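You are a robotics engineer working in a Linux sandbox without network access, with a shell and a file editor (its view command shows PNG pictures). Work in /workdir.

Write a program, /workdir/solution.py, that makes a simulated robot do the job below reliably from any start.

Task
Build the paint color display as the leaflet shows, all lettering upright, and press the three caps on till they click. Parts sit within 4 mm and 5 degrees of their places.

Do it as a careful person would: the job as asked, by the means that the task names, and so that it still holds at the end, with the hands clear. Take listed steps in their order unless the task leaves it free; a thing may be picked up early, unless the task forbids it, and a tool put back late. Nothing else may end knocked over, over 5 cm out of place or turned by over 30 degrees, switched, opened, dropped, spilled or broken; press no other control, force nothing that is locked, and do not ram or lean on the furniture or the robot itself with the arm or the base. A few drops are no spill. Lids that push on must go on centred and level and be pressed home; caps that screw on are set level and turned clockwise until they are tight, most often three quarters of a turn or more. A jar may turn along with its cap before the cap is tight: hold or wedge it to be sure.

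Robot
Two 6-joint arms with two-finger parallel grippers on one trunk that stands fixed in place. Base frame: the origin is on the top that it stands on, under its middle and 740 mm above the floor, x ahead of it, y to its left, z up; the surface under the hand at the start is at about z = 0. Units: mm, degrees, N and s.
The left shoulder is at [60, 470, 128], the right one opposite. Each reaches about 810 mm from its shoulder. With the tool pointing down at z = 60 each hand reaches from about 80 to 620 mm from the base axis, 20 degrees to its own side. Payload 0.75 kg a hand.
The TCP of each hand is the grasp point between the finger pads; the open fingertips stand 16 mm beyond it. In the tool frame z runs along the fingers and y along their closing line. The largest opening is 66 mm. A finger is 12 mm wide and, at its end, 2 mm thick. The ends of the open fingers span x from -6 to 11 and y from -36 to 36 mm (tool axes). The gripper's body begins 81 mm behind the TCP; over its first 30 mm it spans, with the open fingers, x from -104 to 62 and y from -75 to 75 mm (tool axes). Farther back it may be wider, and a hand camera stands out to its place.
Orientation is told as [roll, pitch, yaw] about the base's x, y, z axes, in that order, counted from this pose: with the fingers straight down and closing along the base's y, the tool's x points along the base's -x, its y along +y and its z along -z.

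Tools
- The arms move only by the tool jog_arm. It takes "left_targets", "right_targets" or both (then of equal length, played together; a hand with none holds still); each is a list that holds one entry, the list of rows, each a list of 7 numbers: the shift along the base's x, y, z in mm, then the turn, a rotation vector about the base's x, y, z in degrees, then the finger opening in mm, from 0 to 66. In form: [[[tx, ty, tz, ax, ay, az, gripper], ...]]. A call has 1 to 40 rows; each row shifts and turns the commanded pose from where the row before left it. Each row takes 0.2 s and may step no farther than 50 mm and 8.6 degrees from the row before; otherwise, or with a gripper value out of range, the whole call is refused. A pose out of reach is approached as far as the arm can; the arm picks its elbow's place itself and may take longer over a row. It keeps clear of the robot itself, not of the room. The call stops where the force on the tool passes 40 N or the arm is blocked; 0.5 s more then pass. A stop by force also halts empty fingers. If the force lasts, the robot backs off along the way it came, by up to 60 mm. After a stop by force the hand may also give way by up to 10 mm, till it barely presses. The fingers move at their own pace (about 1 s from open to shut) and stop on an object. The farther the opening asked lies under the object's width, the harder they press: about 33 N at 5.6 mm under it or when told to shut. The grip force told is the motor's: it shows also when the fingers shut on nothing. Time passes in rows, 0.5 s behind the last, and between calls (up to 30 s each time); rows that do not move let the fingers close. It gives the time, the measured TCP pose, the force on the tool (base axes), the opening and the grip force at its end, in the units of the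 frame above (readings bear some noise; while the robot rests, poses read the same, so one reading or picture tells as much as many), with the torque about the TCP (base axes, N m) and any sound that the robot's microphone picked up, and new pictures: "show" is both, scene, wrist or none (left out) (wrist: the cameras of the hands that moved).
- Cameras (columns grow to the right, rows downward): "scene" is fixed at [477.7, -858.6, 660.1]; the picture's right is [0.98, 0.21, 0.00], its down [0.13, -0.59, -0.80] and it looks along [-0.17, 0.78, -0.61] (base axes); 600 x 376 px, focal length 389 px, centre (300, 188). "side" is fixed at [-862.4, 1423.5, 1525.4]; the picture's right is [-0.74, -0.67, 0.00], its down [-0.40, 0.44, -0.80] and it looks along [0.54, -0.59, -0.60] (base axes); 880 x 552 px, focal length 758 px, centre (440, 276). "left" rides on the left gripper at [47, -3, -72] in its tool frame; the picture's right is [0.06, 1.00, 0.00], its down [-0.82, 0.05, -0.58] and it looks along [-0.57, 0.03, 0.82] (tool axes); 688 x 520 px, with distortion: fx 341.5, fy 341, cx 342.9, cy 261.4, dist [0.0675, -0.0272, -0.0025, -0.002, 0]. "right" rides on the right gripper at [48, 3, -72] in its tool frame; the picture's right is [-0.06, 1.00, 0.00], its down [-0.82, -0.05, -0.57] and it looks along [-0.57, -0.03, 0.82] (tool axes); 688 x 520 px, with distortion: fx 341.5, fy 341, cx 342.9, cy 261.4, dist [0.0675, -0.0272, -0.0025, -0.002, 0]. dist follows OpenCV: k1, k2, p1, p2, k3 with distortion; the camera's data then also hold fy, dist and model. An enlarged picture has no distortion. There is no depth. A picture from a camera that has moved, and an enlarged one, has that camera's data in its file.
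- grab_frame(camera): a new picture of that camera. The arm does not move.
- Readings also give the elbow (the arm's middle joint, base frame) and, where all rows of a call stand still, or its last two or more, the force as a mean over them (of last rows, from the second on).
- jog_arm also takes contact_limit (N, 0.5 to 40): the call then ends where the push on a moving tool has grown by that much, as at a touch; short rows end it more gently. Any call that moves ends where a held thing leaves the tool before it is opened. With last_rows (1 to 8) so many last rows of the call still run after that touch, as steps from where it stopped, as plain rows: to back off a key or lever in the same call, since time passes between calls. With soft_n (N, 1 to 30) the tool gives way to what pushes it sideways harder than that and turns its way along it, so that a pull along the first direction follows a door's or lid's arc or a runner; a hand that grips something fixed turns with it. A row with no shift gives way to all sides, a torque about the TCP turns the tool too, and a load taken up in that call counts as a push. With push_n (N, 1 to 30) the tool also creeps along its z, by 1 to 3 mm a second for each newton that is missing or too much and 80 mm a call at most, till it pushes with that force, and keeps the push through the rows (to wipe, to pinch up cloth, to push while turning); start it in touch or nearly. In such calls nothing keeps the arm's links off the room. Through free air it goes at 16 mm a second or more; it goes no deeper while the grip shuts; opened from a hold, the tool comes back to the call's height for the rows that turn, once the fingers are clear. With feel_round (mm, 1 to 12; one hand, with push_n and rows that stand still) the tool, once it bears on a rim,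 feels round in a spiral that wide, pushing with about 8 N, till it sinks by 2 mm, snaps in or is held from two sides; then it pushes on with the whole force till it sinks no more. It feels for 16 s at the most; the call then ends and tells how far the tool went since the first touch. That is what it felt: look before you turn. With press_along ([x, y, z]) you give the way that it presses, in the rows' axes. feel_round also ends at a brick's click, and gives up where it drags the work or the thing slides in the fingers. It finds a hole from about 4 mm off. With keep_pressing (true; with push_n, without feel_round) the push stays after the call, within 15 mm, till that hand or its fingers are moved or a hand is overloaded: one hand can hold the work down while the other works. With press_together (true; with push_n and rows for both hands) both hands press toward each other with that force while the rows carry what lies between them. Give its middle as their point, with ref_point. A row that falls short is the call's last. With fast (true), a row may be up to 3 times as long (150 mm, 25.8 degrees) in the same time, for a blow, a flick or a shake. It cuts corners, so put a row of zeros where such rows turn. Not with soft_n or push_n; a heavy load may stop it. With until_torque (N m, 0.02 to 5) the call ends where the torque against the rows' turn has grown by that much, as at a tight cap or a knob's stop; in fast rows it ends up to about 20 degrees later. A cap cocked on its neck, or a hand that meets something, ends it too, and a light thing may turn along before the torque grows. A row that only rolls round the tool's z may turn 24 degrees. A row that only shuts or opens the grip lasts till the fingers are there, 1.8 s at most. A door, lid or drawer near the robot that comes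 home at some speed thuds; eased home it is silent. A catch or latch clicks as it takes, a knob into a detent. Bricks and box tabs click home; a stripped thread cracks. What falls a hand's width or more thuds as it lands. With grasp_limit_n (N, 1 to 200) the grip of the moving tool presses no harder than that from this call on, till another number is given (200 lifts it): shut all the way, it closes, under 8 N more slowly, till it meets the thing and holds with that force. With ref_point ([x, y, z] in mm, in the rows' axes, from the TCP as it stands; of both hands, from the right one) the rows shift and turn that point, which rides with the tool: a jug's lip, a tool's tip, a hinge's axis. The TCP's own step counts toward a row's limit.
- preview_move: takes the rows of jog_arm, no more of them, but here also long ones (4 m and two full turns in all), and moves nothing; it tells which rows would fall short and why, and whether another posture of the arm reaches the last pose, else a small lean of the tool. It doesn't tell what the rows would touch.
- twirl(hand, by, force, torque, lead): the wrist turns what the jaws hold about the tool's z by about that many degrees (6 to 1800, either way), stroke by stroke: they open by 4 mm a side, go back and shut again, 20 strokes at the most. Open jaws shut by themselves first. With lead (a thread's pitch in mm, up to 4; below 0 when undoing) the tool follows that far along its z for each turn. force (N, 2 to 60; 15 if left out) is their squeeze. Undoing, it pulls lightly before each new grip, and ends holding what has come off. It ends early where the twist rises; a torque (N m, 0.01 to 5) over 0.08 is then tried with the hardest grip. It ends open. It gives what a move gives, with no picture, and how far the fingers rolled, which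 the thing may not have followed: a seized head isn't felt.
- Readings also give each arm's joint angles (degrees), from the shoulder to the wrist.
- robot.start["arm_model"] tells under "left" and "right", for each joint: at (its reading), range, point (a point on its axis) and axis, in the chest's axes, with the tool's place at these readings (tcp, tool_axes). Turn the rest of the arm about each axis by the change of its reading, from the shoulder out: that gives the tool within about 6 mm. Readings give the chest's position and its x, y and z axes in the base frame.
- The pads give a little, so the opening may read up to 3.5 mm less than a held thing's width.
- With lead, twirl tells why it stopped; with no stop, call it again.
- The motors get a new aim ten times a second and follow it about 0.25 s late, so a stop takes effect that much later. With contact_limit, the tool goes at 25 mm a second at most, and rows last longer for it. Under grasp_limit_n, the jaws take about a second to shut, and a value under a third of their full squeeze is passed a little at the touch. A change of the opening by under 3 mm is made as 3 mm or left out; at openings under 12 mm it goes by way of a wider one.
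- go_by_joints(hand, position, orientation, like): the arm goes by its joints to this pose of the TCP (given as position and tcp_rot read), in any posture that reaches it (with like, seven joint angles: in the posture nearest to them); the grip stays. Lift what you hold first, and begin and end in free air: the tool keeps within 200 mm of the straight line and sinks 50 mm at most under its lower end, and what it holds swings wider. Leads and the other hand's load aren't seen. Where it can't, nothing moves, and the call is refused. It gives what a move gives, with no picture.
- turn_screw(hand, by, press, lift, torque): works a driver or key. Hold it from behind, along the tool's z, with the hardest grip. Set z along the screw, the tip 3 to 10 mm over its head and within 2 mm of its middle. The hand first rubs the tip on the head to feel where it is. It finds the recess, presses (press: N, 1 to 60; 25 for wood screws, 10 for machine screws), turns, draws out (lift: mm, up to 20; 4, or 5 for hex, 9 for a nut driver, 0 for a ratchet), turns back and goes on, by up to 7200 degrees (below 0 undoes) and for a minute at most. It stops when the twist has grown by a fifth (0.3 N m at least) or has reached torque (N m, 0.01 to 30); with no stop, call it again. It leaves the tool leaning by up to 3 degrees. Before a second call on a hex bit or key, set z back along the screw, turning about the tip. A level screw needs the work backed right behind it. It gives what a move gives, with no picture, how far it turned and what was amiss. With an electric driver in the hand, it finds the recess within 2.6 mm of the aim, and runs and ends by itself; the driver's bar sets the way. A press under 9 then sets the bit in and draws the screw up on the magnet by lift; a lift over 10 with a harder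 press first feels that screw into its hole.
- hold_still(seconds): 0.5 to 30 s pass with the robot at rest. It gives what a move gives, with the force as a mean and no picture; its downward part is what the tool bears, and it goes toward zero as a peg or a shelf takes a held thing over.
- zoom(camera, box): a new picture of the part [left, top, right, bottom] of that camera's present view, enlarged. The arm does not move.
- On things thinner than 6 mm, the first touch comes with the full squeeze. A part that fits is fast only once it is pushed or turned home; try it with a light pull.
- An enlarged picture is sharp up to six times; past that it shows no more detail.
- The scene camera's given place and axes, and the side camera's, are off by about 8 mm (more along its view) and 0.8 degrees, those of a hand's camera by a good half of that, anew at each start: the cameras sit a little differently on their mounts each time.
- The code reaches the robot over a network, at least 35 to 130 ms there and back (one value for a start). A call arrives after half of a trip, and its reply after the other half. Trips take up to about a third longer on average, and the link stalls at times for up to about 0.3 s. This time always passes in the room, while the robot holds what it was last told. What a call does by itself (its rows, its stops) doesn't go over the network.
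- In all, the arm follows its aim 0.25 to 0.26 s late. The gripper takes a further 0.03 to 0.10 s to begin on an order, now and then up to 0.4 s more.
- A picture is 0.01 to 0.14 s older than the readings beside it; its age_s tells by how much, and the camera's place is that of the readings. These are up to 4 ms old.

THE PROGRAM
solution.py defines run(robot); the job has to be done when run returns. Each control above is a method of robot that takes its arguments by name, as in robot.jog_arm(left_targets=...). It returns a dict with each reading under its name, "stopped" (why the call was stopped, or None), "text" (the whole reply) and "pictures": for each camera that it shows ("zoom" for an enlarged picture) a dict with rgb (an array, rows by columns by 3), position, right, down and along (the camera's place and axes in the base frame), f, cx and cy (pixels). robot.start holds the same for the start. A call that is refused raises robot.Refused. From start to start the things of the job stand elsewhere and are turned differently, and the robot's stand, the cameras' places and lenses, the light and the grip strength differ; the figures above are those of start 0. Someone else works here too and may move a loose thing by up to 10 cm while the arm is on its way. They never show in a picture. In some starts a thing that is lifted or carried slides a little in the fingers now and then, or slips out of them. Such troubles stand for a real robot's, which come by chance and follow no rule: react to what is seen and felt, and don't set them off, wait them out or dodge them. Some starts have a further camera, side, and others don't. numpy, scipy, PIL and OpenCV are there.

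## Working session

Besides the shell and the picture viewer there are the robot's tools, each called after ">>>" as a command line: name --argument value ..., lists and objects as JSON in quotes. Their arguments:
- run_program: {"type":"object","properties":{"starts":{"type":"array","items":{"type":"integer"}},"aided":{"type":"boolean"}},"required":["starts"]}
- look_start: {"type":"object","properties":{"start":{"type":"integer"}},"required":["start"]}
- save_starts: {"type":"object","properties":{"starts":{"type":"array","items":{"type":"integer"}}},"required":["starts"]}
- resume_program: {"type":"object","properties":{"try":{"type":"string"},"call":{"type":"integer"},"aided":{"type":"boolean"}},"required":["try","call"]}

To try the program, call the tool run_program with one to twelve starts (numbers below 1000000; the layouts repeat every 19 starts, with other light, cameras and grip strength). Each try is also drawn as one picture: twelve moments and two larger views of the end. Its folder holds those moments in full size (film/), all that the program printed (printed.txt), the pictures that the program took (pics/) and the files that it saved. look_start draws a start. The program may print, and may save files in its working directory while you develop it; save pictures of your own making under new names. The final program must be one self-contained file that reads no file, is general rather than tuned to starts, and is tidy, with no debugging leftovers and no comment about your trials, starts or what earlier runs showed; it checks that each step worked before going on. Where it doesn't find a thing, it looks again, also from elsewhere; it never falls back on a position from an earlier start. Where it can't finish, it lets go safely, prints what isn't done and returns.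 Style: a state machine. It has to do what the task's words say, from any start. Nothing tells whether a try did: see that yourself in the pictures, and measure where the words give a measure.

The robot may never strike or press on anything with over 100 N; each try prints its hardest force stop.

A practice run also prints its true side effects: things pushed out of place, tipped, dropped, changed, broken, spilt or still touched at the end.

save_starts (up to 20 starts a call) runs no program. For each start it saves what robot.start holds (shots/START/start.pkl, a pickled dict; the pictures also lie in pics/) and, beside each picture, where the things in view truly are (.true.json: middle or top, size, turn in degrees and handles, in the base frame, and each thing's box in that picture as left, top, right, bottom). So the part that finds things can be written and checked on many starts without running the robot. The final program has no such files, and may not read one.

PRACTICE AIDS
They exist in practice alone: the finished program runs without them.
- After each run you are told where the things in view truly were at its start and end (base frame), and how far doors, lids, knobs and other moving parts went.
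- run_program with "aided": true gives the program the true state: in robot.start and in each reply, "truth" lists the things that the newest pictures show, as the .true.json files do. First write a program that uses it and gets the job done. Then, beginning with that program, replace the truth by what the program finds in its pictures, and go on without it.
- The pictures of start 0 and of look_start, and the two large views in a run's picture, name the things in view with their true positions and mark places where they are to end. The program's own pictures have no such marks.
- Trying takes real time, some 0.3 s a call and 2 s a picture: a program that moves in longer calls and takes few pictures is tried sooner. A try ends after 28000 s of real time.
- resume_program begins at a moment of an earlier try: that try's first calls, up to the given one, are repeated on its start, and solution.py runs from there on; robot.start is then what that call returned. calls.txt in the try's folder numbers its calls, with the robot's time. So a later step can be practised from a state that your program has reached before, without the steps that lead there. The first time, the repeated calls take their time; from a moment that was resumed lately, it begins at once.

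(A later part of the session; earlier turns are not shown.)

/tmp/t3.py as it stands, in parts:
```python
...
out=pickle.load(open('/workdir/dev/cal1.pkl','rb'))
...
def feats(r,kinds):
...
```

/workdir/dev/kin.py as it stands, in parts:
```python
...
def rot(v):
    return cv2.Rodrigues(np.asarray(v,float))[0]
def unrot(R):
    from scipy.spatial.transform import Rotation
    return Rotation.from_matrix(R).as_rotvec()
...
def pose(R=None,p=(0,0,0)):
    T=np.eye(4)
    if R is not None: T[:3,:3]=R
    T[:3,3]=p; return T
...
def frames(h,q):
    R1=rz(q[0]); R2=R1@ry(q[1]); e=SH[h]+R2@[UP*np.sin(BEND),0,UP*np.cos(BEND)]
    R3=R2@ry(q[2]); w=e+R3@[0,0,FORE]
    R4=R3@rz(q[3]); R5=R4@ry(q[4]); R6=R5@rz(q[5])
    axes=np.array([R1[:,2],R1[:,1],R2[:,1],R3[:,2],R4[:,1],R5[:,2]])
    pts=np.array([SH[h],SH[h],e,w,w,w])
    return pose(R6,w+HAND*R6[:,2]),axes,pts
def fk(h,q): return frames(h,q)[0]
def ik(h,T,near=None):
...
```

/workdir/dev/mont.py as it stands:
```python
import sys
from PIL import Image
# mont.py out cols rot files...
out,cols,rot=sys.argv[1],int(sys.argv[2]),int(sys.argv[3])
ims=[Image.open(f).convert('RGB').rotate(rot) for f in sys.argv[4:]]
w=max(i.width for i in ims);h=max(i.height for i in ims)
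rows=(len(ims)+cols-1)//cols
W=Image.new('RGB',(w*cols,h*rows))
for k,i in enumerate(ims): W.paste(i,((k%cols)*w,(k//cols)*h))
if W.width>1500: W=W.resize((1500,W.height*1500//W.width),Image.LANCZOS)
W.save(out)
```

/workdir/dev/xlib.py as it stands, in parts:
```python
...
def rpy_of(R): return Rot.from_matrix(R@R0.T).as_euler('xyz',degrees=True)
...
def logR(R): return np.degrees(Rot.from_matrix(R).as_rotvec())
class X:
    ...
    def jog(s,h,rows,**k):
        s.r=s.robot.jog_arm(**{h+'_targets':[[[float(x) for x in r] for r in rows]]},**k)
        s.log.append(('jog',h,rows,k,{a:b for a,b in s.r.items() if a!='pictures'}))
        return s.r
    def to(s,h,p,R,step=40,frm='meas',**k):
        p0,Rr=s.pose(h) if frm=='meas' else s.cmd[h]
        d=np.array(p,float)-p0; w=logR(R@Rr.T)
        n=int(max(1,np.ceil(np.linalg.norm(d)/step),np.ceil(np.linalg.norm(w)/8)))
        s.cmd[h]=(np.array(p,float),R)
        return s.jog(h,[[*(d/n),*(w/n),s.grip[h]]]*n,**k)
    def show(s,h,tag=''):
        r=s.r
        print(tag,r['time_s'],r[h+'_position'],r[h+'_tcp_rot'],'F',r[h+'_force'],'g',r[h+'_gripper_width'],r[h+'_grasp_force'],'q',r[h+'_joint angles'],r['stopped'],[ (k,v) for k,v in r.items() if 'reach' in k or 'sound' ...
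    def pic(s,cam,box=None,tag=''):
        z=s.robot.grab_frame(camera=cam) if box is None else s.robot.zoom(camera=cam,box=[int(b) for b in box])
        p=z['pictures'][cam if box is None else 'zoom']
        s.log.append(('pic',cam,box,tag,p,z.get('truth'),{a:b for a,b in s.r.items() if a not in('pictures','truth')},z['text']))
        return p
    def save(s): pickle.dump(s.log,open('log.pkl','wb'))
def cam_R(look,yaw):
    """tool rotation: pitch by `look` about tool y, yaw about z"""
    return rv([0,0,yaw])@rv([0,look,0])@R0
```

```bash
cd /workdir; cat > /tmp/t4.py <<'E'
exec(open('/tmp/t3.py').read().split('for kinds in')[0])
kinds=['off','cam','tool','base']
tab={}
for h in('right','left'):
  for st in out:
        rs=[r for r in out[st] if r['h']==h]
        F=[feats(r,kinds) for r in rs]; sig=F[0][1]
        Ws=[];Js=[]
        for r in rs:
            q=ik(h,r['T']);T,ax,pt=frames(h,q);J=np.vstack([np.cross(ax,T[:3,3]-pt).T,ax.T]);Js.append(J)
            S=np.diag(np.radians([.05,.1,.1,.3,1.5,.1])**2)
            Ws.append(np.linalg.inv(np.linalg.inv(r['H'])*2+np.diag([.3,.3,.3,.001,.001,.001])**2+J@S@J.T))
        w=np.ones(len(rs))
        for it in range(5):
            H=np.diag(1/sig**2)+sum(a*f[0].T@W@f[0] for a,f,W in zip(w,F,Ws)); b=sum(a*f[0].T@W@r['x'] for a,f,W,r in zip(w,F,Ws,rs))
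            th=np.linalg.solve(H,b); E=np.array([r['x']-f[0]@th for f,r in zip(F,rs)]); chi=np.array([e@W@e for e,W in zip(E,Ws)]); w=1/(1+chi/20)
        print(h,st,np.median(chi).round(1),' '.join(f'{n}={t:.2f}' if n[-1]=='0' else f'{t:.2f}' for n,t in zip(F[0][2],th)))
        tab[h,st]=np.degrees([S@J.T@W@e for J,W,e in zip(Js,Ws,E)])[:,3:5]
  qs=np.array([ik(h,r['T']) for r in rs]); dq=np.vstack([0*qs[0],np.diff(qs,axis=0)])
  rows=[]
  for i,r in enumerate(rs):
    T,ax,pt=frames(h,qs[i]); g=np.array([0,0,-1.])
    rows.append([np.cross(T[:3,2],g)@ax[4],np.cross(T[:3,0],g)@ax[4],np.cross(T[:3,1],g)@ax[4],np.degrees(dq[i,4]),np.degrees(ik(h,r['cmd'])-qs[i])[4],*[tab[h,st][i,1] for st in out],*[tab[h,st][i,0] for st in out]])
  rows=np.array(rows); print(rows[np.argsort(rows[:,0])])
E
time python3 /tmp/t4.py
```

```text
right 0 0.7 off0=-0.01 0.26 0.02 1.51 -0.85 -1.00 camp0=1.64 1.73 -4.31 camr0=-0.05 -0.03 -0.05 toolr0=-0.69 -0.14 -1.00 basep0=2.00 -2.89 1.82 baser0=0.24 0.02 -0.00
right 19 5.0 off0=-0.19 0.34 -0.44 1.37 -0.55 -0.85 camp0=-7.37 -3.66 8.33 camr0=0.07 -0.02 0.02 toolr0=0.03 0.64 -0.85 basep0=1.01 -1.72 0.24 baser0=0.21 0.44 -0.02
right 38 0.9 off0=-0.07 0.17 -0.01 1.43 -0.84 -0.76 camp0=-0.43 0.74 -0.84 camr0=-0.01 -0.04 -0.03 toolr0=-0.12 -0.54 -0.76 basep0=1.98 -3.28 1.85 baser0=0.14 0.15 -0.01
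[[ -0.12   0.18   0.81  23.51   0.61  -0.01   0.29  -0.     0.02  -0.17   0.  ]
 [ -0.02   0.51   0.77   8.1   -1.21   0.08   0.29   0.05   0.08   0.15   0.03]
 [ -0.02   0.26   0.77  26.22   0.48  -0.03   0.14   0.01   0.     0.06  -0.03]
 [  0.01   0.11   0.96  40.85  -0.62   0.01   0.15   0.03  -0.01  -0.08  -0.  ]
 [  0.01  -0.91  -0.42  18.55  -1.75   0.    -0.1   -0.02   0.11   0.16   0.1 ]
 [  0.01  -0.99  -0.15   0.    -1.59   0.03   0.02  -0.06   0.1    0.08   0.07]
 [  0.02  -0.8    0.54  29.83  -1.94  -0.2   -0.81  -0.3    0.02   0.04  -0.02]
 [  0.03  -0.97   0.17  -0.77  -0.92  -0.13  -0.32  -0.2   -0.02  -0.     0.04]
 [  0.06  -0.78   0.58  29.42   0.56  -0.04   0.03   0.09   0.01   0.08   0.17]
 [  0.07  -0.85   0.44 -20.57   0.17  -0.06  -0.24  -0.07   0.02  -0.14   0.01]
 [  0.07  -0.83   0.46  10.56   0.29  -0.11   0.05  -0.08   0.03   0.16   0.  ]
 [  0.1   -0.29   0.95   5.37  -0.45   0.21   0.35   0.21   0.01  -0.03   0.05]
 [  0.13  -0.33   0.86   1.74   0.38  -0.08   0.63   1.49  -0.02   0.14  -0.07]
 [  0.13  -0.06   0.89 -16.26  -0.3    0.03   0.06  -0.01  -0.03  -0.23  -0.04]
 [  0.13   0.13   0.98  30.41  -1.18   0.06   0.28  -0.01   0.     0.23  -0.  ]
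 [  0.13  -0.86   0.49  22.25  -1.84  -0.05  -0.14  -0.07   0.     0.03   0.05]
 [  0.14  -0.99   0.05  -6.61  -1.38   0.19   0.04   0.19   0.08  -0.03   0.09]
 [  0.15  -0.57   0.79  -9.49  -0.86   0.22   0.26   0.19  -0.01  -0.05  -0.03]
 [  0.16  -0.94   0.29  14.14  -0.34   0.06  -0.04   0.06  -0.    -0.14  -0.04]
 [  0.18  -0.94  -0.13 -19.07  -1.07   0.09   0.03  -0.02  -0.05   0.02  -0.09]
 [  0.19  -0.43   0.87  -6.93   0.05   0.07   0.29  -0.02  -0.03   0.16  -0.01]
 [  0.2   -0.71   0.61 -24.41  -0.71  -0.09  -0.15   0.08  -0.01  -0.19   0.27]
 [  0.2   -0.55  -0.78  36.37  -2.88  -0.12  -0.15  -0.15  -0.01  -0.03  -0.01]
 [  0.26  -0.92   0.09  -8.73  -0.99   0.02  -0.27  -0.08  -0.09  -0.07  -0.08]
 [  0.28  -0.46  -0.82 -19.62  -2.28   0.03  -0.03  -0.05   0.03  -0.     0.04]
 [  0.3   -0.46   0.82 -58.03  -0.4   -0.03   0.3   -0.02   0.03   0.45  -0.01]
 [  0.3   -0.91  -0.28  -0.34  -1.57  -0.03  -0.16  -0.07  -0.     0.02  -0.03]
 [  0.35   0.4    0.85 -47.01  -1.38   0.14   0.15  -0.01   0.01   0.07   0.02]
 [  0.35  -0.94  -0.02 -31.    -0.78  -0.01  -0.12  -0.11  -0.08  -0.08  -0.11]
 [  0.38  -0.31   0.84  -6.84  -0.84  -0.09   0.06  -0.09  -0.05   0.04  -0.05]
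 [  0.41  -0.79   0.44   1.54  -0.27  -0.14  -0.18  -0.1   -0.11  -0.1   -0.06]
 [  0.43  -0.83   0.27 -15.58  -0.73  -0.11  -0.    -0.06  -0.05   0.1   -0.03]]
left 0 2.6 off0=-1.01 0.55 -0.53 4.50 1.39 1.42 camp0=-2.57 2.06 0.41 camr0=-0.04 -0.03 0.01 toolr0=-0.22 0.15 1.42 basep0=-0.01 -3.00 3.55 baser0=0.28 0.59 -0.11
left 19 2.5 off0=-1.15 0.86 -0.66 4.36 1.30 1.10 camp0=0.67 -1.15 -4.63 camr0=0.03 -0.04 0.04 toolr0=0.12 0.23 1.10 basep0=1.20 -1.24 3.20 baser0=0.08 0.17 -0.13
left 38 4.1 off0=-0.88 0.60 -0.55 4.44 1.39 1.27 camp0=0.53 -4.32 -0.08 camr0=0.08 0.04 0.10 toolr0=-0.00 0.24 1.27 basep0=-0.17 -2.55 4.85 baser0=0.30 0.72 -0.10
[[  0.01  -0.88  -0.39  33.95   5.58   0.92   1.44   0.8   -0.37  -0.46  -0.27]
 [  0.03  -0.37   0.75 -15.89  -0.74  -0.3   -0.19  -0.26   0.15   0.14   0.11]
 [  0.04  -0.71  -0.6    4.48  -0.02  -0.09  -0.35  -0.09  -0.21   0.03  -0.25]
 [  0.05  -0.96   0.13  -9.11  -0.97  -0.18  -0.32  -0.06  -0.08  -0.1   -0.05]
 [  0.1   -0.62  -0.61  11.18   1.84  -0.08  -0.07  -0.13   0.07  -0.    -0.03]
 [  0.1   -0.77   0.58   2.6   -3.47   1.46   1.67   0.81  -0.09  -0.18   0.11]
 [  0.11  -0.93   0.33  31.72  -0.13  -0.02  -0.09   0.01  -0.06  -0.06  -0.01]
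 [  0.13  -0.87  -0.42  52.78   1.25   0.2    0.04   0.4   -0.12  -0.08  -0.2 ]
 [  0.14  -0.3   -0.89  16.66   2.56  -0.18  -0.2   -0.37   0.19   0.17   0.18]
 [  0.17  -0.75  -0.46  40.95   1.09   0.07  -0.09   0.17   0.12   0.09   0.02]
 [  0.19  -0.5    0.77   1.36  -1.13  -0.07  -0.04  -0.05   0.03   0.     0.06]
 [  0.2   -0.69  -0.58 -38.67  -0.24  -0.07  -0.09  -0.15   0.12   0.16   0.19]
 [  0.21  -0.78  -0.56  49.79   1.27  -0.05  -0.19  -0.07  -0.1   -0.04  -0.09]
 [  0.21  -0.73  -0.64  33.2    0.78  -0.1   -0.16  -0.1    0.09   0.12   0.11]
 [  0.23  -0.6    0.58  28.18  -0.89  -0.12  -0.02  -0.03   0.01  -0.    -0.  ]
 [  0.25  -0.54  -0.73   0.     0.77  -0.13  -0.03  -0.14   0.14   0.16   0.15]
 [  0.25  -0.19  -0.9   10.63   1.25  -0.14  -0.22  -0.25   0.18   0.18   0.19]
 [  0.26  -0.84  -0.46 -33.62   0.36  -1.69  -0.17  -0.27   0.26  -0.07  -0.06]
 [  0.26  -0.97   0.   -10.11   0.45  -0.06  -0.    -0.02   0.06   0.03   0.04]
 [  0.26  -0.68  -0.49  -7.93   0.18   0.56   0.23   0.47  -0.25   0.04  -0.21]
 [  0.28  -0.63   0.62 -33.45  -1.01  -0.12  -0.04  -0.05   0.03   0.     0.06]
 [  0.29  -0.45   0.7   20.38  -1.3   -0.04   0.04  -0.05  -0.04   0.01   0.02]
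 [  0.34   0.23  -0.87  41.3   -1.37  -0.19  -0.22  -0.28  -0.08  -0.02  -0.07]
 [  0.34  -0.56  -0.74  21.23   0.72  -0.03   0.11   0.06   0.05  -0.2   -0.25]
 [  0.37  -0.29  -0.75 -35.44   0.16   0.33   0.39  -0.39  -0.08  -0.18   0.32]
 [  0.38  -0.75   0.31 -41.03  -0.71   0.01   0.17  -0.02  -0.06  -0.01  -0.08]
 [  0.4   -0.78  -0.46  -5.43   1.11   0.71   0.76   0.62  -0.17  -0.16  -0.24]
 [  0.43  -0.61  -0.63 -58.43   0.14   0.28   0.38   0.03  -0.4   -0.49  -0.52]
 [  0.44  -0.46   0.74 -41.95  -2.21  -0.02   0.1    0.01   0.1    0.07   0.17]
 [  0.47  -0.58  -0.67 -33.05  -0.5    0.21   0.37   0.4   -0.03  -0.04  -0.06]
 [  0.56  -0.82  -0.1  -33.88  -0.54   0.33   0.32   0.47  -0.16  -0.2   -0.22]
 [  0.57  -0.82   0.06  -5.35  -0.42   0.16   0.32   0.25   0.13   0.01   0.07]]
real	0m0.619s
user	0m0.697s
sys	0m0.083s
```

```bash
cd /workdir; cat > /tmp/t5.py <<'E'
exec(open('/tmp/t3.py').read().split('for kinds in')[0])
for h in('right','left'):
  for st in (0,19):
    rs=[r for r in out[st] if r['h']==h]
    qs=np.array([ik(h,r['T']) for r in rs]); qc=np.array([ik(h,r['cmd']) for r in rs])
    rows=[]
    for i in range(1,len(rs)):
        a,b=rs[i-1]['cmd'],rs[i]['cmd']; w=unrot(b[:3,:3]@a[:3,:3].T)
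        prev=ik(h,pose(rot(-w*.15)@b[:3,:3],b[:3,3]-(b[:3,3]-a[:3,3])*.15))
        rows.append(np.r_[np.degrees(qc[i]-prev),np.degrees(qc[i]-qs[i]),np.degrees(qs[i])])
    rows=np.array(rows)
    for j in range(6):
        p=rows[rows[:,j]>.5,6+j]; m=rows[rows[:,j]<-.5,6+j]
        print(h,st,j,'+ %.2f %.2f  - %.2f %.2f'%(p.mean(),p.std(),m.mean(),m.std()))
  print(rows[:12])
E
python3 /tmp/t5.py; grep -c short runs/005_start0/printed.txt;  grep short runs/005_start0/printed.txt | head -5
cat > solution.py <<'E'
import sys; sys.path.insert(0,'/workdir/dev')
from xlib import *
import kin
def zoomat(x,h,P,half):
    p=x.pic(h); d=np.array(P)-p['position']; u=p['cx']+p['f']*(d@p['right'])/(d@p['along']); v=p['cy']+p['f']*(d@p['down'])/(d@p['along'])
    return x.pic(h,[max(0,u-half*1.32),max(0,v-half),min(688,u+half*1.32),min(520,v+half)])
def run(robot):
    x=X(robot)
    def go(h,p,R):
        x.to(h,p,R,frm='cmd',step=30); x.show(h)
    go('right',[250,-300,250],cam_R(0,0))
    go('left',[420,140,140],cam_R(-20,-10)); zoomat(x,'left',[560,90,50],90)
    go('left',[330,250,200],cam_R(0,0))
    go('left',[200,230,90],cam_R(-20,-30)); go('left',[200,230,90],cam_R(0,-120)); zoomat(x,'left',[182,173,16],100)
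    go('left',[200,230,150],cam_R(0,0));
    go('left',[130,210,90],cam_R(0,-36)); zoomat(x,'left',[182,173,16],100)
    go('left',[240,140,90],cam_R(0,130)); zoomat(x,'left',[182,173,16],100)
    go('left',[270,200,250],cam_R(0,0))
    go('left',[270,130,230],cam_R(-50,-90))
    for yaw in (0,90,45):
      for g in (66,0):
        x.grip['right']=g
        go('right',[270,-130,200],cam_R(0,yaw)); x.jog('right',[[0,0,0,0,0,0,g]]*5)
        zoomat(x,'left',[270,-130,290],150)
    for g in (0,10,24,40):
        x.jog('right',[[0,0,0,0,0,0,g]]*6); x.show('right'); x.pic('right')
    x.save()
    print('.'*3000)
E
```

```text
right 0 0 + 0.43 0.51  - 0.50 0.48
right 0 1 + 0.44 0.97  - -1.12 0.40
right 0 2 + 1.12 0.72  - 0.27 1.47
right 0 3 + -0.36 0.94  - -0.43 1.09
right 0 4 + -0.57 1.00  - -0.86 0.43
right 0 5 + 0.84 0.78  - 0.28 0.63
right 19 0 + 0.46 0.53  - 0.59 0.52
right 19 1 + 0.33 0.87  - -1.24 0.40
right 19 2 + 1.18 0.73  - 0.49 1.43
right 19 3 + -0.36 1.01  - -0.35 1.11
right 19 4 + -0.65 1.00  - -0.72 0.53
right 19 5 + 0.83 0.79  - 0.29 0.63
[[ -0.34   1.09  -4.1   -0.07   3.24  -2.54   0.52  -1.63   4.13  -1.41  -2.78  -0.11  54.89  21.76  37.08  -1.96 120.5  -25.01]
 [  1.94   3.08  -1.79  -2.25  -0.64   7.93   0.12   1.02  -0.52  -0.66   0.19   0.46  69.94  28.1   49.06 -16.39  98.89  28.14]
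 [ -6.76  -2.13   1.37   6.41   2.19 -16.25   0.75  -2.15   2.58  -1.08  -2.47   0.22  38.48  -5.56  89.44  13.    79.48 -60.99]
 [  2.74   5.93  -6.93  -1.8    5.71  10.59   0.51   1.16  -0.7   -0.91   0.35   0.99  69.88  14.67  71.53 -18.21  89.79  29.23]
 [ -3.64   9.05 -16.48   6.47   8.61   4.22   0.22  -0.59   2.19  -0.38  -0.77  -0.38  42.09  43.87  17.68  18.46 118.5   33.74]
 [  3.35  -2.45   5.93  -5.73  -5.     8.02   0.35  -1.24   0.81  -0.48  -0.81   0.67  58.9    7.09  93.47  -9.2   62.06  60.64]
 [ -2.74   4.84 -10.87   1.58   8.75 -14.7    0.87  -1.36   2.94  -1.52  -2.86  -0.03  34.35  18.3   52.12  14.    97.99 -55.22]
 [  2.16   3.44  -7.65   0.2    5.47  12.81   0.74  -0.61   2.24  -0.8   -0.9    0.14  51.19  26.42  26.58   6.74 119.32  29.88]
 [  1.24  -0.14   3.54  -2.41  -5.11  14.18  -0.09  -1.67   1.09   1.24  -1.27  -0.28  55.86  13.91  72.66  -0.15  73.14 115.66]
 [  3.18   5.7   -5.4   -4.57   4.34  -3.73  -0.18   1.26  -1.87   0.72   0.65  -0.26  81.4   40.25  51.28 -33.78  96.72 103.26]
 [ -6.7   -1.41  -1.05   8.58   2.02 -19.98   0.66  -1.42   0.37  -1.11  -0.56   1.27  49.14   5.26  88.38  -1.41  65.54  -0.5 ]
 [  3.     7.19 -10.51  -1.22   8.68  11.15  -0.01   1.14  -1.2    0.85   0.35   0.98  82.69  27.55  61.47 -35.85  92.11 108.06]]
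left 0 0 + -0.17 0.34  - -0.33 0.24
left 0 1 + 0.60 1.06  - -1.47 0.58
left 0 2 + 0.15 1.03  - -1.13 1.97
left 0 3 + 0.95 0.64  - 0.50 0.79
left 0 4 + 0.27 1.34  - -0.19 0.90
left 0 5 + -0.32 0.81  - -0.35 0.49
left 19 0 + -0.19 0.35  - -0.41 0.21
left 19 1 + 0.64 1.05  - -1.65 0.38
left 19 2 + 0.49 0.74  - -1.12 2.03
left 19 3 + 0.92 0.68  - 0.36 0.73
left 19 4 + 0.26 1.43  - -0.43 0.83
left 19 5 + -0.29 0.80  - -0.39 0.62
[[   2.63   -0.47    3.     -3.26   -4.52    2.17    0.37   -1.88    0.66   -0.64   -0.46    0.39  -60.87   15.53   82.04    3.9    54.43  -48.64]
 [   0.49    3.25   -9.45   -2.03    9.06    0.31    0.1     1.07   -1.75   -0.31    1.08    0.36  -56.48   20.13   43.7   -11.42  104.45  -35.36]
 [  -1.49    0.33    5.57    5.81   -7.67   -5.28   -0.56   -0.63   -0.13    1.16   -0.32   -1.25  -65.21    8.13   98.99   12.62   46.28  -45.22]
 [  -0.05    9.37  -18.21    1.14   11.72    4.11   -0.21    1.84   -3.48    0.63    1.7     0.24  -65.34   40.99   33.77   14.16   98.16  -26.07]
 [   5.21   -2.16    3.22   -7.33    0.78   13.68   -0.35   -1.86    1.48    0.54   -1.3    -0.01  -39.34    6.02   90.02  -21.57   65.44   44.07]
 [  -3.84    1.96   -2.45    3.78    1.96  -10.8    -0.44    1.05   -1.21    1.07    0.4    -0.94  -67.13    6.48   89.36    5.75   60.44  -30.24]
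 [   3.12    6.1   -13.43   -3.74    6.65  -14.1     0.66   -0.74    1.41   -1.39   -0.91    0.68  -44.2    30.73   29.23  -18.02  100.57 -104.99]
 [  -4.22   -0.58    6.5     6.3    -4.55    8.25   -0.3    -1.25   -1.04    0.73    0.87    0.09  -72.47   47.39   27.29   22.41  104.62  -40.51]
 [   0.05   -3.37    5.74    0.43   -4.35    0.62   -0.22   -1.35    0.07    0.7     0.22    0.1   -72.9    14.77   85.59   23.54   66.38  -40.69]
 [  -0.31    0.6    -0.16    0.98   -1.16    0.72   -0.41    1.11   -1.35    1.13    0.1    -0.38  -75.16   16.21   85.96   29.61   59.    -35.41]
 [   0.79    0.69   -4.67   -3.24    5.11   -2.22   -0.13    0.95   -1.87    0.05    1.39   -0.53  -71.43   16.75   59.5     6.13   91.49  -41.  ]
 [   6.06    0.11    3.26   -8.73   -2.59   13.95   -0.13   -1.42    0.68    0.25   -1.21    0.14  -37.93    0.13  102.34  -26.52   51.58   22.15]]
0
```

>>> run_program --starts '[0]' --aided true

```text
start 0: the program ran to its end; ended at 57 s after 50 calls; force stops 0; side effects: none; picture: runs/006_start0/film.png
truly, at the start (base frame, mm): display plinth middle [399.0, -45.0, 17.0], turned -80.0 degrees; title sign middle [535.0, -391.0, 16.0], turned 105.0 degrees; top rail middle [233.0, -18.0, 6.0], turned 78.0 degrees; grooved post middle [471.0, -296.0, 93.0], turned -97.0 degrees; grooved post middle [464.0, -361.0, 93.0], turned -97.0 degrees; grooved post middle [456.0, -427.0, 93.0], turned -97.0 degrees; red sample slat middle [84.0, 204.0, 16.0], turned -2.0 degrees; orange sample slat middle [182.0, 173.0, 16.0], turned -126.0 degrees; yellow sample slat middle [414.0, 137.0, 16.0], turned -165.0 degrees; white sample slat middle [254.0, 347.0, 16.0], turned 79.0 degrees; black sample slat middle [459.0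, 426.0, 16.0], turned -176.0 degrees; blue sample slat middle [376.0, 216.0, 22.0], turned -90.0 degrees; green sample slat middle [163.0, 343.0, 16.0], turned 54.0 degrees; pink sample slat middle [534.0, 303.0, 16.0], turned -18.0 degrees; china post cap middle [111.0, 0.0, 12.0], turned 74.0 degrees; china post cap middle [316.0, -253.0, 12.0], turned -147.0 degrees
truly, at the end (base frame, mm): display plinth middle [399.0, -45.0, 17.0], turned -80.0 degrees; title sign middle [535.0, -391.0, 16.0], turned 105.0 degrees; top rail middle [233.0, -18.0, 6.0], turned 78.0 degrees; grooved post middle [471.0, -296.0, 93.0], turned -97.0 degrees; grooved post middle [464.0, -361.0, 93.0], turned -97.0 degrees; grooved post middle [456.0, -427.0, 93.0], turned -97.0 degrees; red sample slat middle [84.0, 204.0, 16.0], turned -2.0 degrees; orange sample slat middle [182.0, 173.0, 16.0], turned -126.0 degrees; yellow sample slat middle [414.0, 137.0, 16.0], turned -165.0 degrees; white sample slat middle [254.0, 347.0, 16.0], turned 79.0 degrees; black sample slat middle [459.0, 426.0, 16.0], turned -176.0 degrees; blue sample slat middle [376.0, 216.0, 22.0], turned -90.0 degrees; green sample slat middle [163.0, 343.0, 16.0], turned 54.0 degrees; pink sample slat middle [534.0, 303.0, 16.0], turned -18.0 degrees; china post cap middle [111.0, 0.0, 12.0], turned 74.0 degrees; china post cap middle [316.0, -253.0, 12.0], turned -147.0 degrees
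................................................................................................................................................................................................................................................................................................................................................................................................................................................................................................................................................................................................................................................................................................................................................................................................................................................................................................................................................................................................................................................................................................................................................................................................................................................................................................................................................................................................................................................................................................................................................................................................................................................................................................................................................................................................................................................................................................................................................................................................................................................................................................................................................................................................................................................................................................................................................................................................................................................................................................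...................................................................................................
```

```bash
cd /workdir/runs/006_start0; grep -v '^\.\.' printed.txt | cut -c1-250| grep -v 'None \[\]' ; f=($(ls pics/*zoom.png)); echo ${#f[@]}; python3 /workdir/dev/mont.py /tmp/a.png 2 180 ${f[@]:0:4};  python3 /workdir/dev/mont.py /tmp/b.png 2 180 ${f[@]:4:6}; f=($(ls pics/*right.png|tail -4));python3 /workdir/dev/mont.py /tmp/c.png 4 180 ${f[@]}
```

```text
 20.4 [227.5, 152.5, 92.7] [-0.5, -1.6, 112.5] F [-2.1, 3.7, -1.4] g 66.0 0.0 q [62.6, 6.4, 0.0, 108.7, -0.7, 66.4, 175.3] None [('left hand out of reach, approached as far as the arm can', 'row 20 (row 20: joint 6 at its end (1 is at the shoulder); 
10
```

View /tmp/a.png

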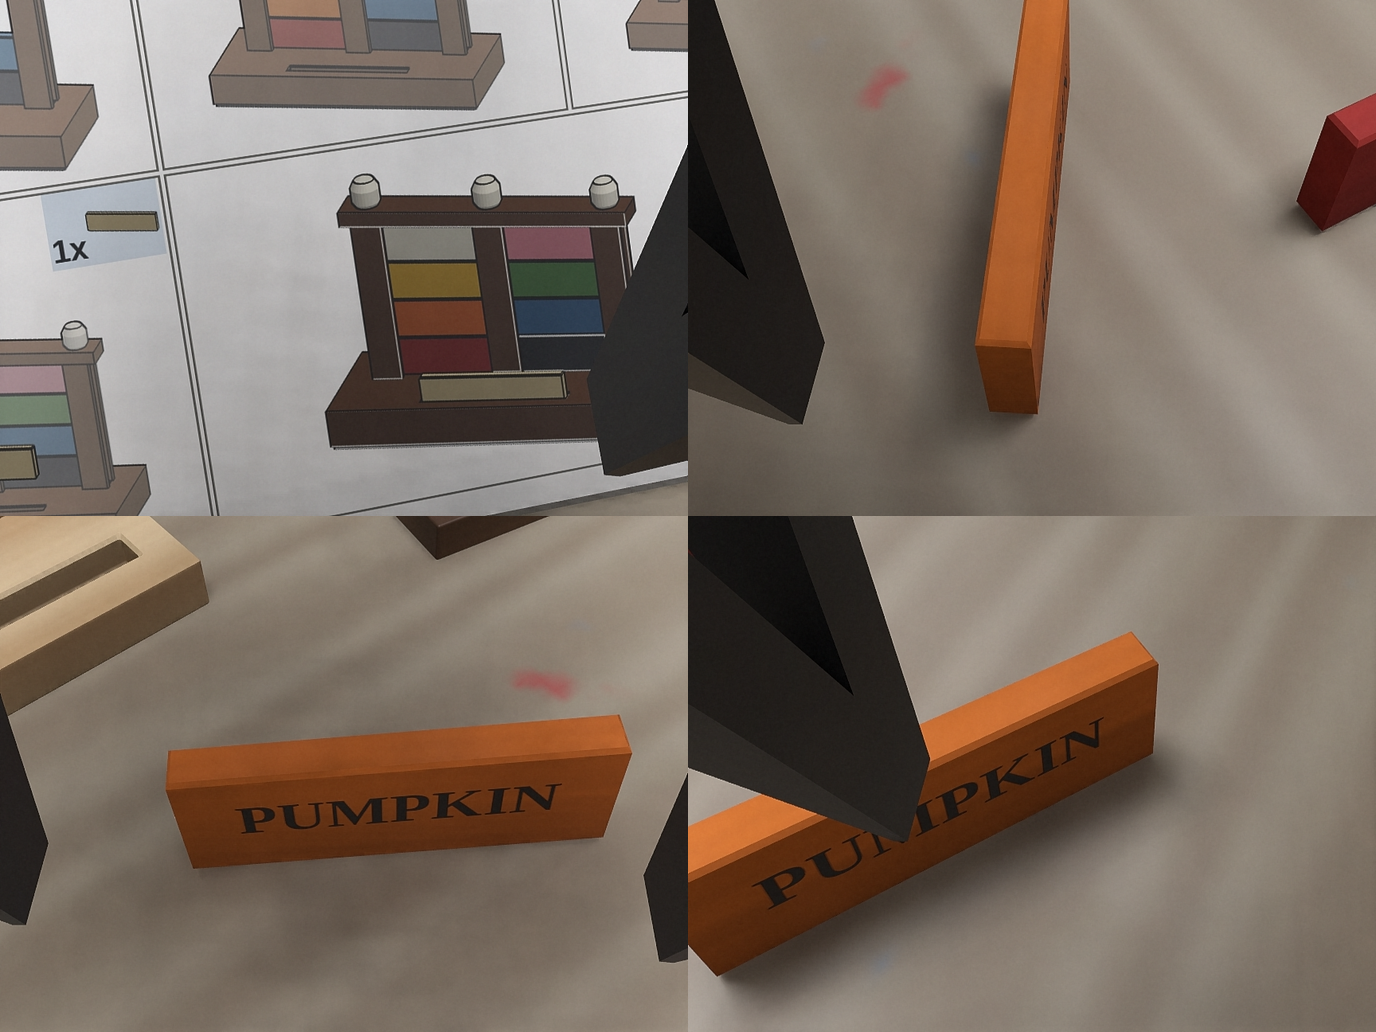

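View /tmp/b.png

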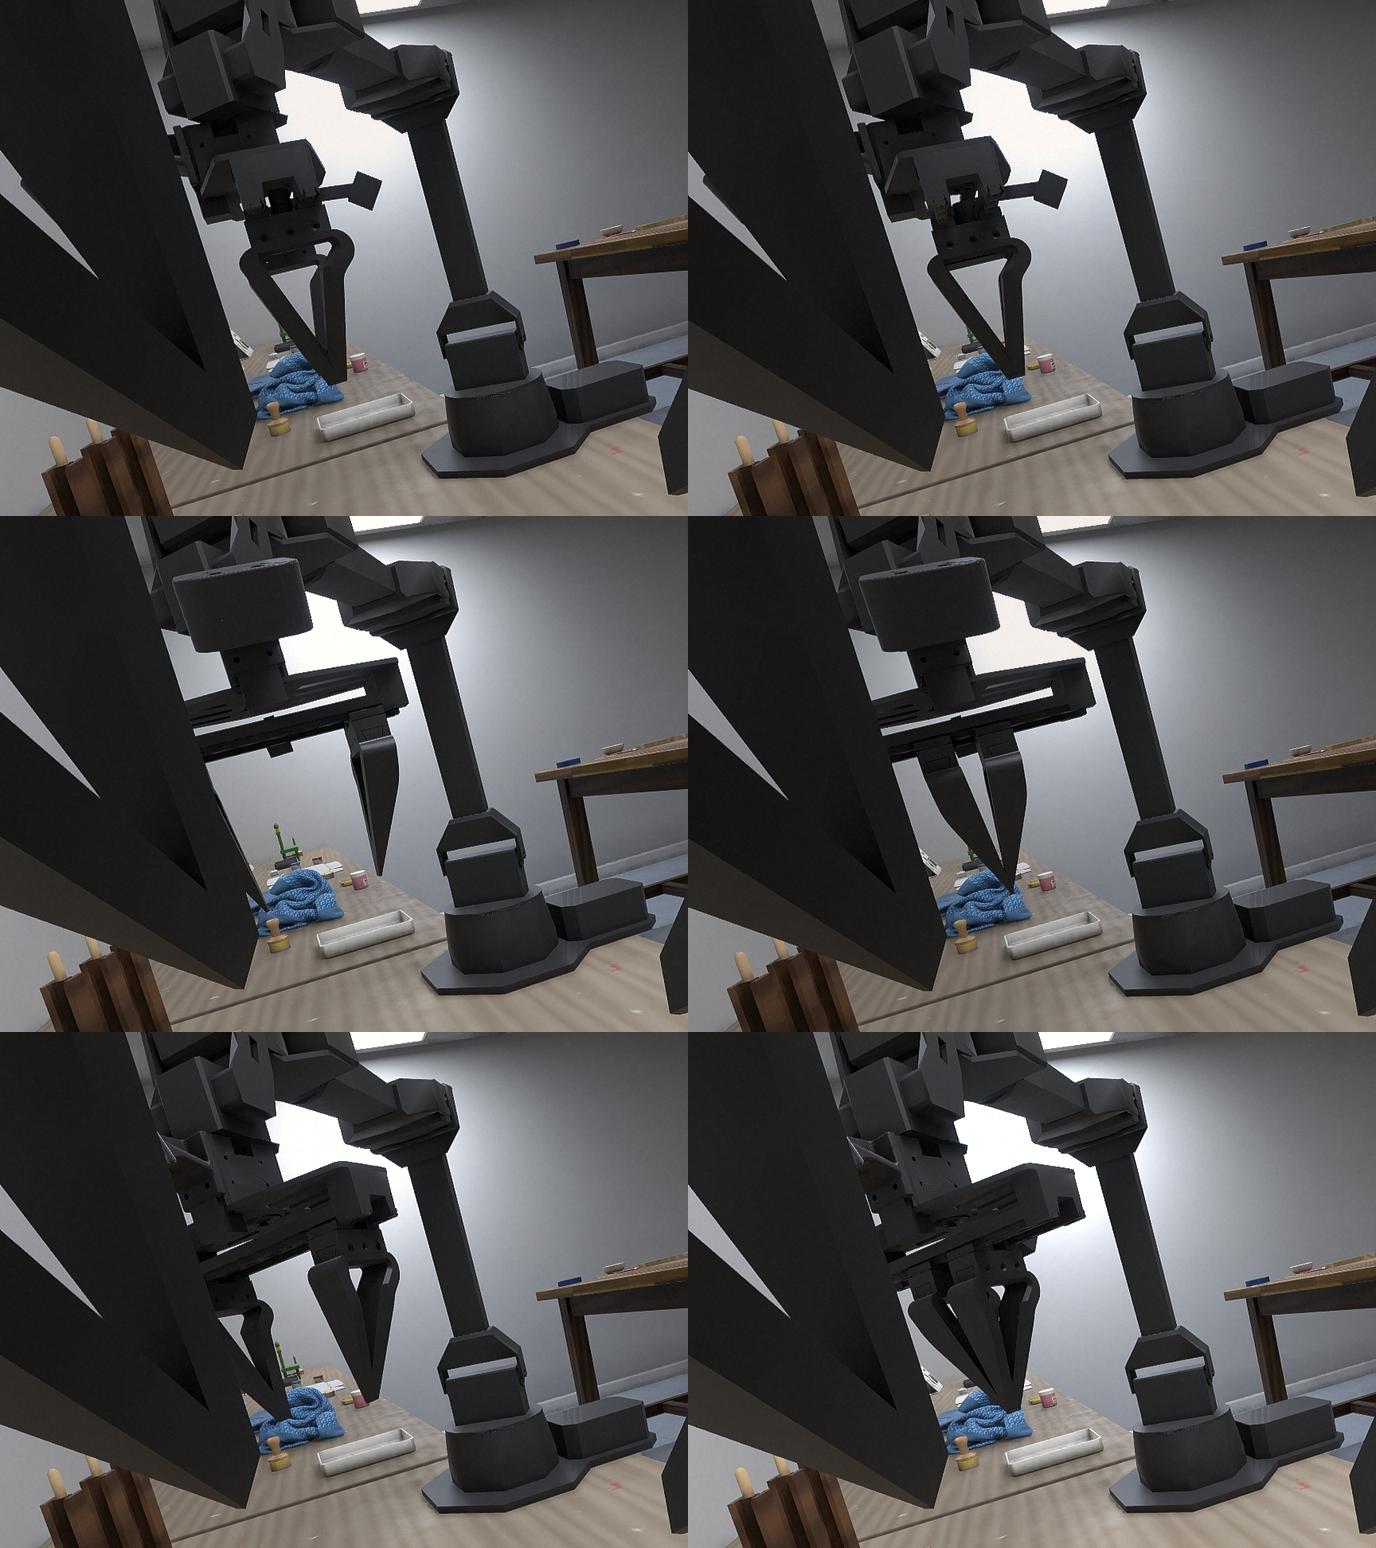

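View /tmp/c.png

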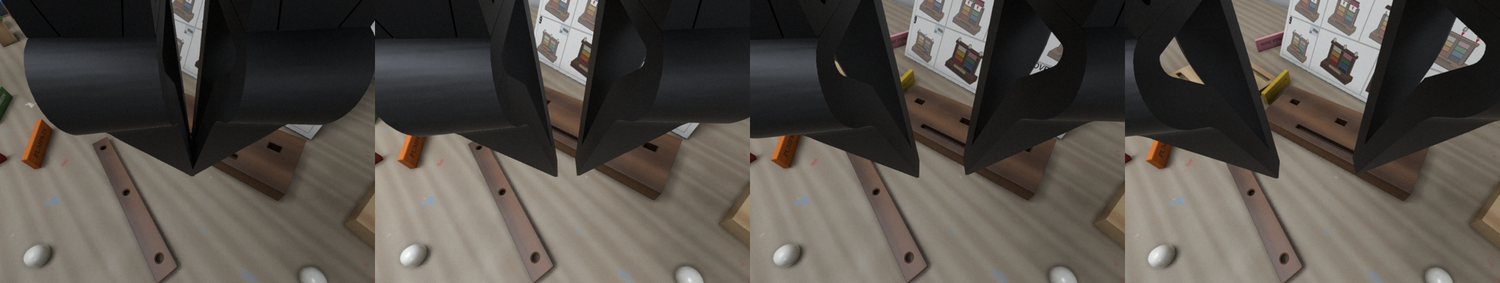

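```bash
cd /workdir; cat > solution.py <<'E'
import sys; sys.path.insert(0,'/workdir/dev')
from xlib import *
import kin
def run(robot):
    rng=np.random.default_rng(2); log=[]
    for h,s in (('right',-1),('left',1)):
      for p,pitch,yaw in (([330,s*200,260],0,0),([400,s*60,250],-25,-s*80),([220,s*250,150],10,s*30),([200,s*20,150],-20,-s*70)):
        R=cam_R(pitch,yaw)
        try: r=robot.go_by_joints(hand=h,position=p,orientation=[float(a) for a in rpy_of(R)])
        except robot.Refused as e: print('refused',e); continue
        print(r['text'] if not log else r[h+'_position'])
        cmd=kin.pose(R,p); qc=kin.ik(h,cmd); q0=qc.copy()
        log.append((h,'go',qc,{a:b for a,b in r.items() if a not in('pictures','truth')}))
        for i in range(40):
            if i%5==4: d=np.zeros(6)
            else:
                if i%5==0: sg=np.where(qc>q0,-1,1)*rng.choice([1,1,1,-1],6); d=sg*np.radians([1,3,3,2,2,2])*rng.uniform(.7,1.5,6)
                else: d=sg*np.radians(rng.uniform(0,.4,6))
            qc=qc+d; n=3 if i%5==0 else 1; rows=[]
            for k in range(n):
                T=kin.fk(h,qc-d*(n-1-k)/n); rows.append([*map(float,T[:3,3]-cmd[:3,3]),*map(float,logR(T[:3,:3]@cmd[:3,:3].T)),66]); cmd=T
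            r=robot.jog_arm(**{h+'_targets':[rows]})
            log.append((h,i%5,qc,{a:b for a,b in r.items() if a not in('pictures','truth')}))
      robot.go_by_joints(hand=h,position=[280,s*400,280],orientation=[0,0,0])
    pickle.dump(log,open('log.pkl','wb'))
    print('.'*3000)
E
```

```text
(no output)
```

>>> run_program --starts '[3]'

```text
start 3: the program ran to its end; ended at 288 s after 330 calls; force stops 0; side effects: none; picture: runs/007_start3/film.png
truly, at the start (base frame, mm): display plinth middle [364.0, -18.0, 17.0], turned -89.0 degrees; title sign middle [525.0, -322.0, 16.0], turned 101.0 degrees; top rail middle [243.0, 65.0, 6.0], turned 93.0 degrees; grooved post middle [443.0, -218.0, 93.0], turned -84.0 degrees; grooved post middle [451.0, -284.0, 93.0], turned -84.0 degrees; grooved post middle [458.0, -349.0, 93.0], turned -84.0 degrees; red sample slat middle [234.0, 395.0, 16.0], turned -106.0 degrees; orange sample slat middle [123.0, 176.0, 16.0], turned -37.0 degrees; yellow sample slat middle [458.0, 211.0, 16.0], turned -130.0 degrees; white sample slat middle [172.0, 247.0, 16.0], turned 10.0 degrees; black sample slat middle [520.0, 400.0, 16.0], turned 167.0 degrees; blue sample slat middle [139.0, -1.0, 16.0], turned 140.0 degrees; green sample slat middle [634.0, 269.0, 16.0], turned 7.0 degrees; pink sample slat middle [424.0, 149.0, 16.0], turned 173.0 degrees; china post cap middle [257.0, -190.0, 12.0], turned 131.0 degrees; china post cap middle [287.0, -359.0, 12.0], turned 10.0 degrees
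truly, at the end (base frame, mm): display plinth middle [364.0, -18.0, 17.0], turned -89.0 degrees; title sign middle [525.0, -322.0, 16.0], turned 101.0 degrees; top rail middle [243.0, 65.0, 6.0], turned 93.0 degrees; grooved post middle [443.0, -218.0, 93.0], turned -84.0 degrees; grooved post middle [451.0, -284.0, 93.0], turned -84.0 degrees; grooved post middle [458.0, -349.0, 93.0], turned -84.0 degrees; red sample slat middle [234.0, 395.0, 16.0], turned -106.0 degrees; orange sample slat middle [123.0, 176.0, 16.0], turned -37.0 degrees; yellow sample slat middle [458.0, 211.0, 16.0], turned -130.0 degrees; white sample slat middle [172.0, 247.0, 16.0], turned 10.0 degrees; black sample slat middle [520.0, 400.0, 16.0], turned 167.0 degrees; blue sample slat middle [139.0, -1.0, 16.0], turned 140.0 degrees; green sample slat middle [634.0, 269.0, 16.0], turned 7.0 degrees; pink sample slat middle [424.0, 149.0, 16.0], turned 173.0 degrees; china post cap middle [257.0, -190.0, 12.0], turned 131.0 degrees; china post cap middle [287.0, -359.0, 12.0], turned 10.0 degrees
.......................................................................................................................................................................................................................................................................................................................................................................................................................................................................................................................................................................................................................................................................................................................................................................................................................................................................................................................................................................................................................................................................................................................................................................................................................................................................................................................................................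............................................................................................................................................................................................................................................................................................................................................................................................................................................................................................................................................................................................................................................................................................................................................................................................................................................................................................................................................................................................................................................................................................................................................................................................................................................
```

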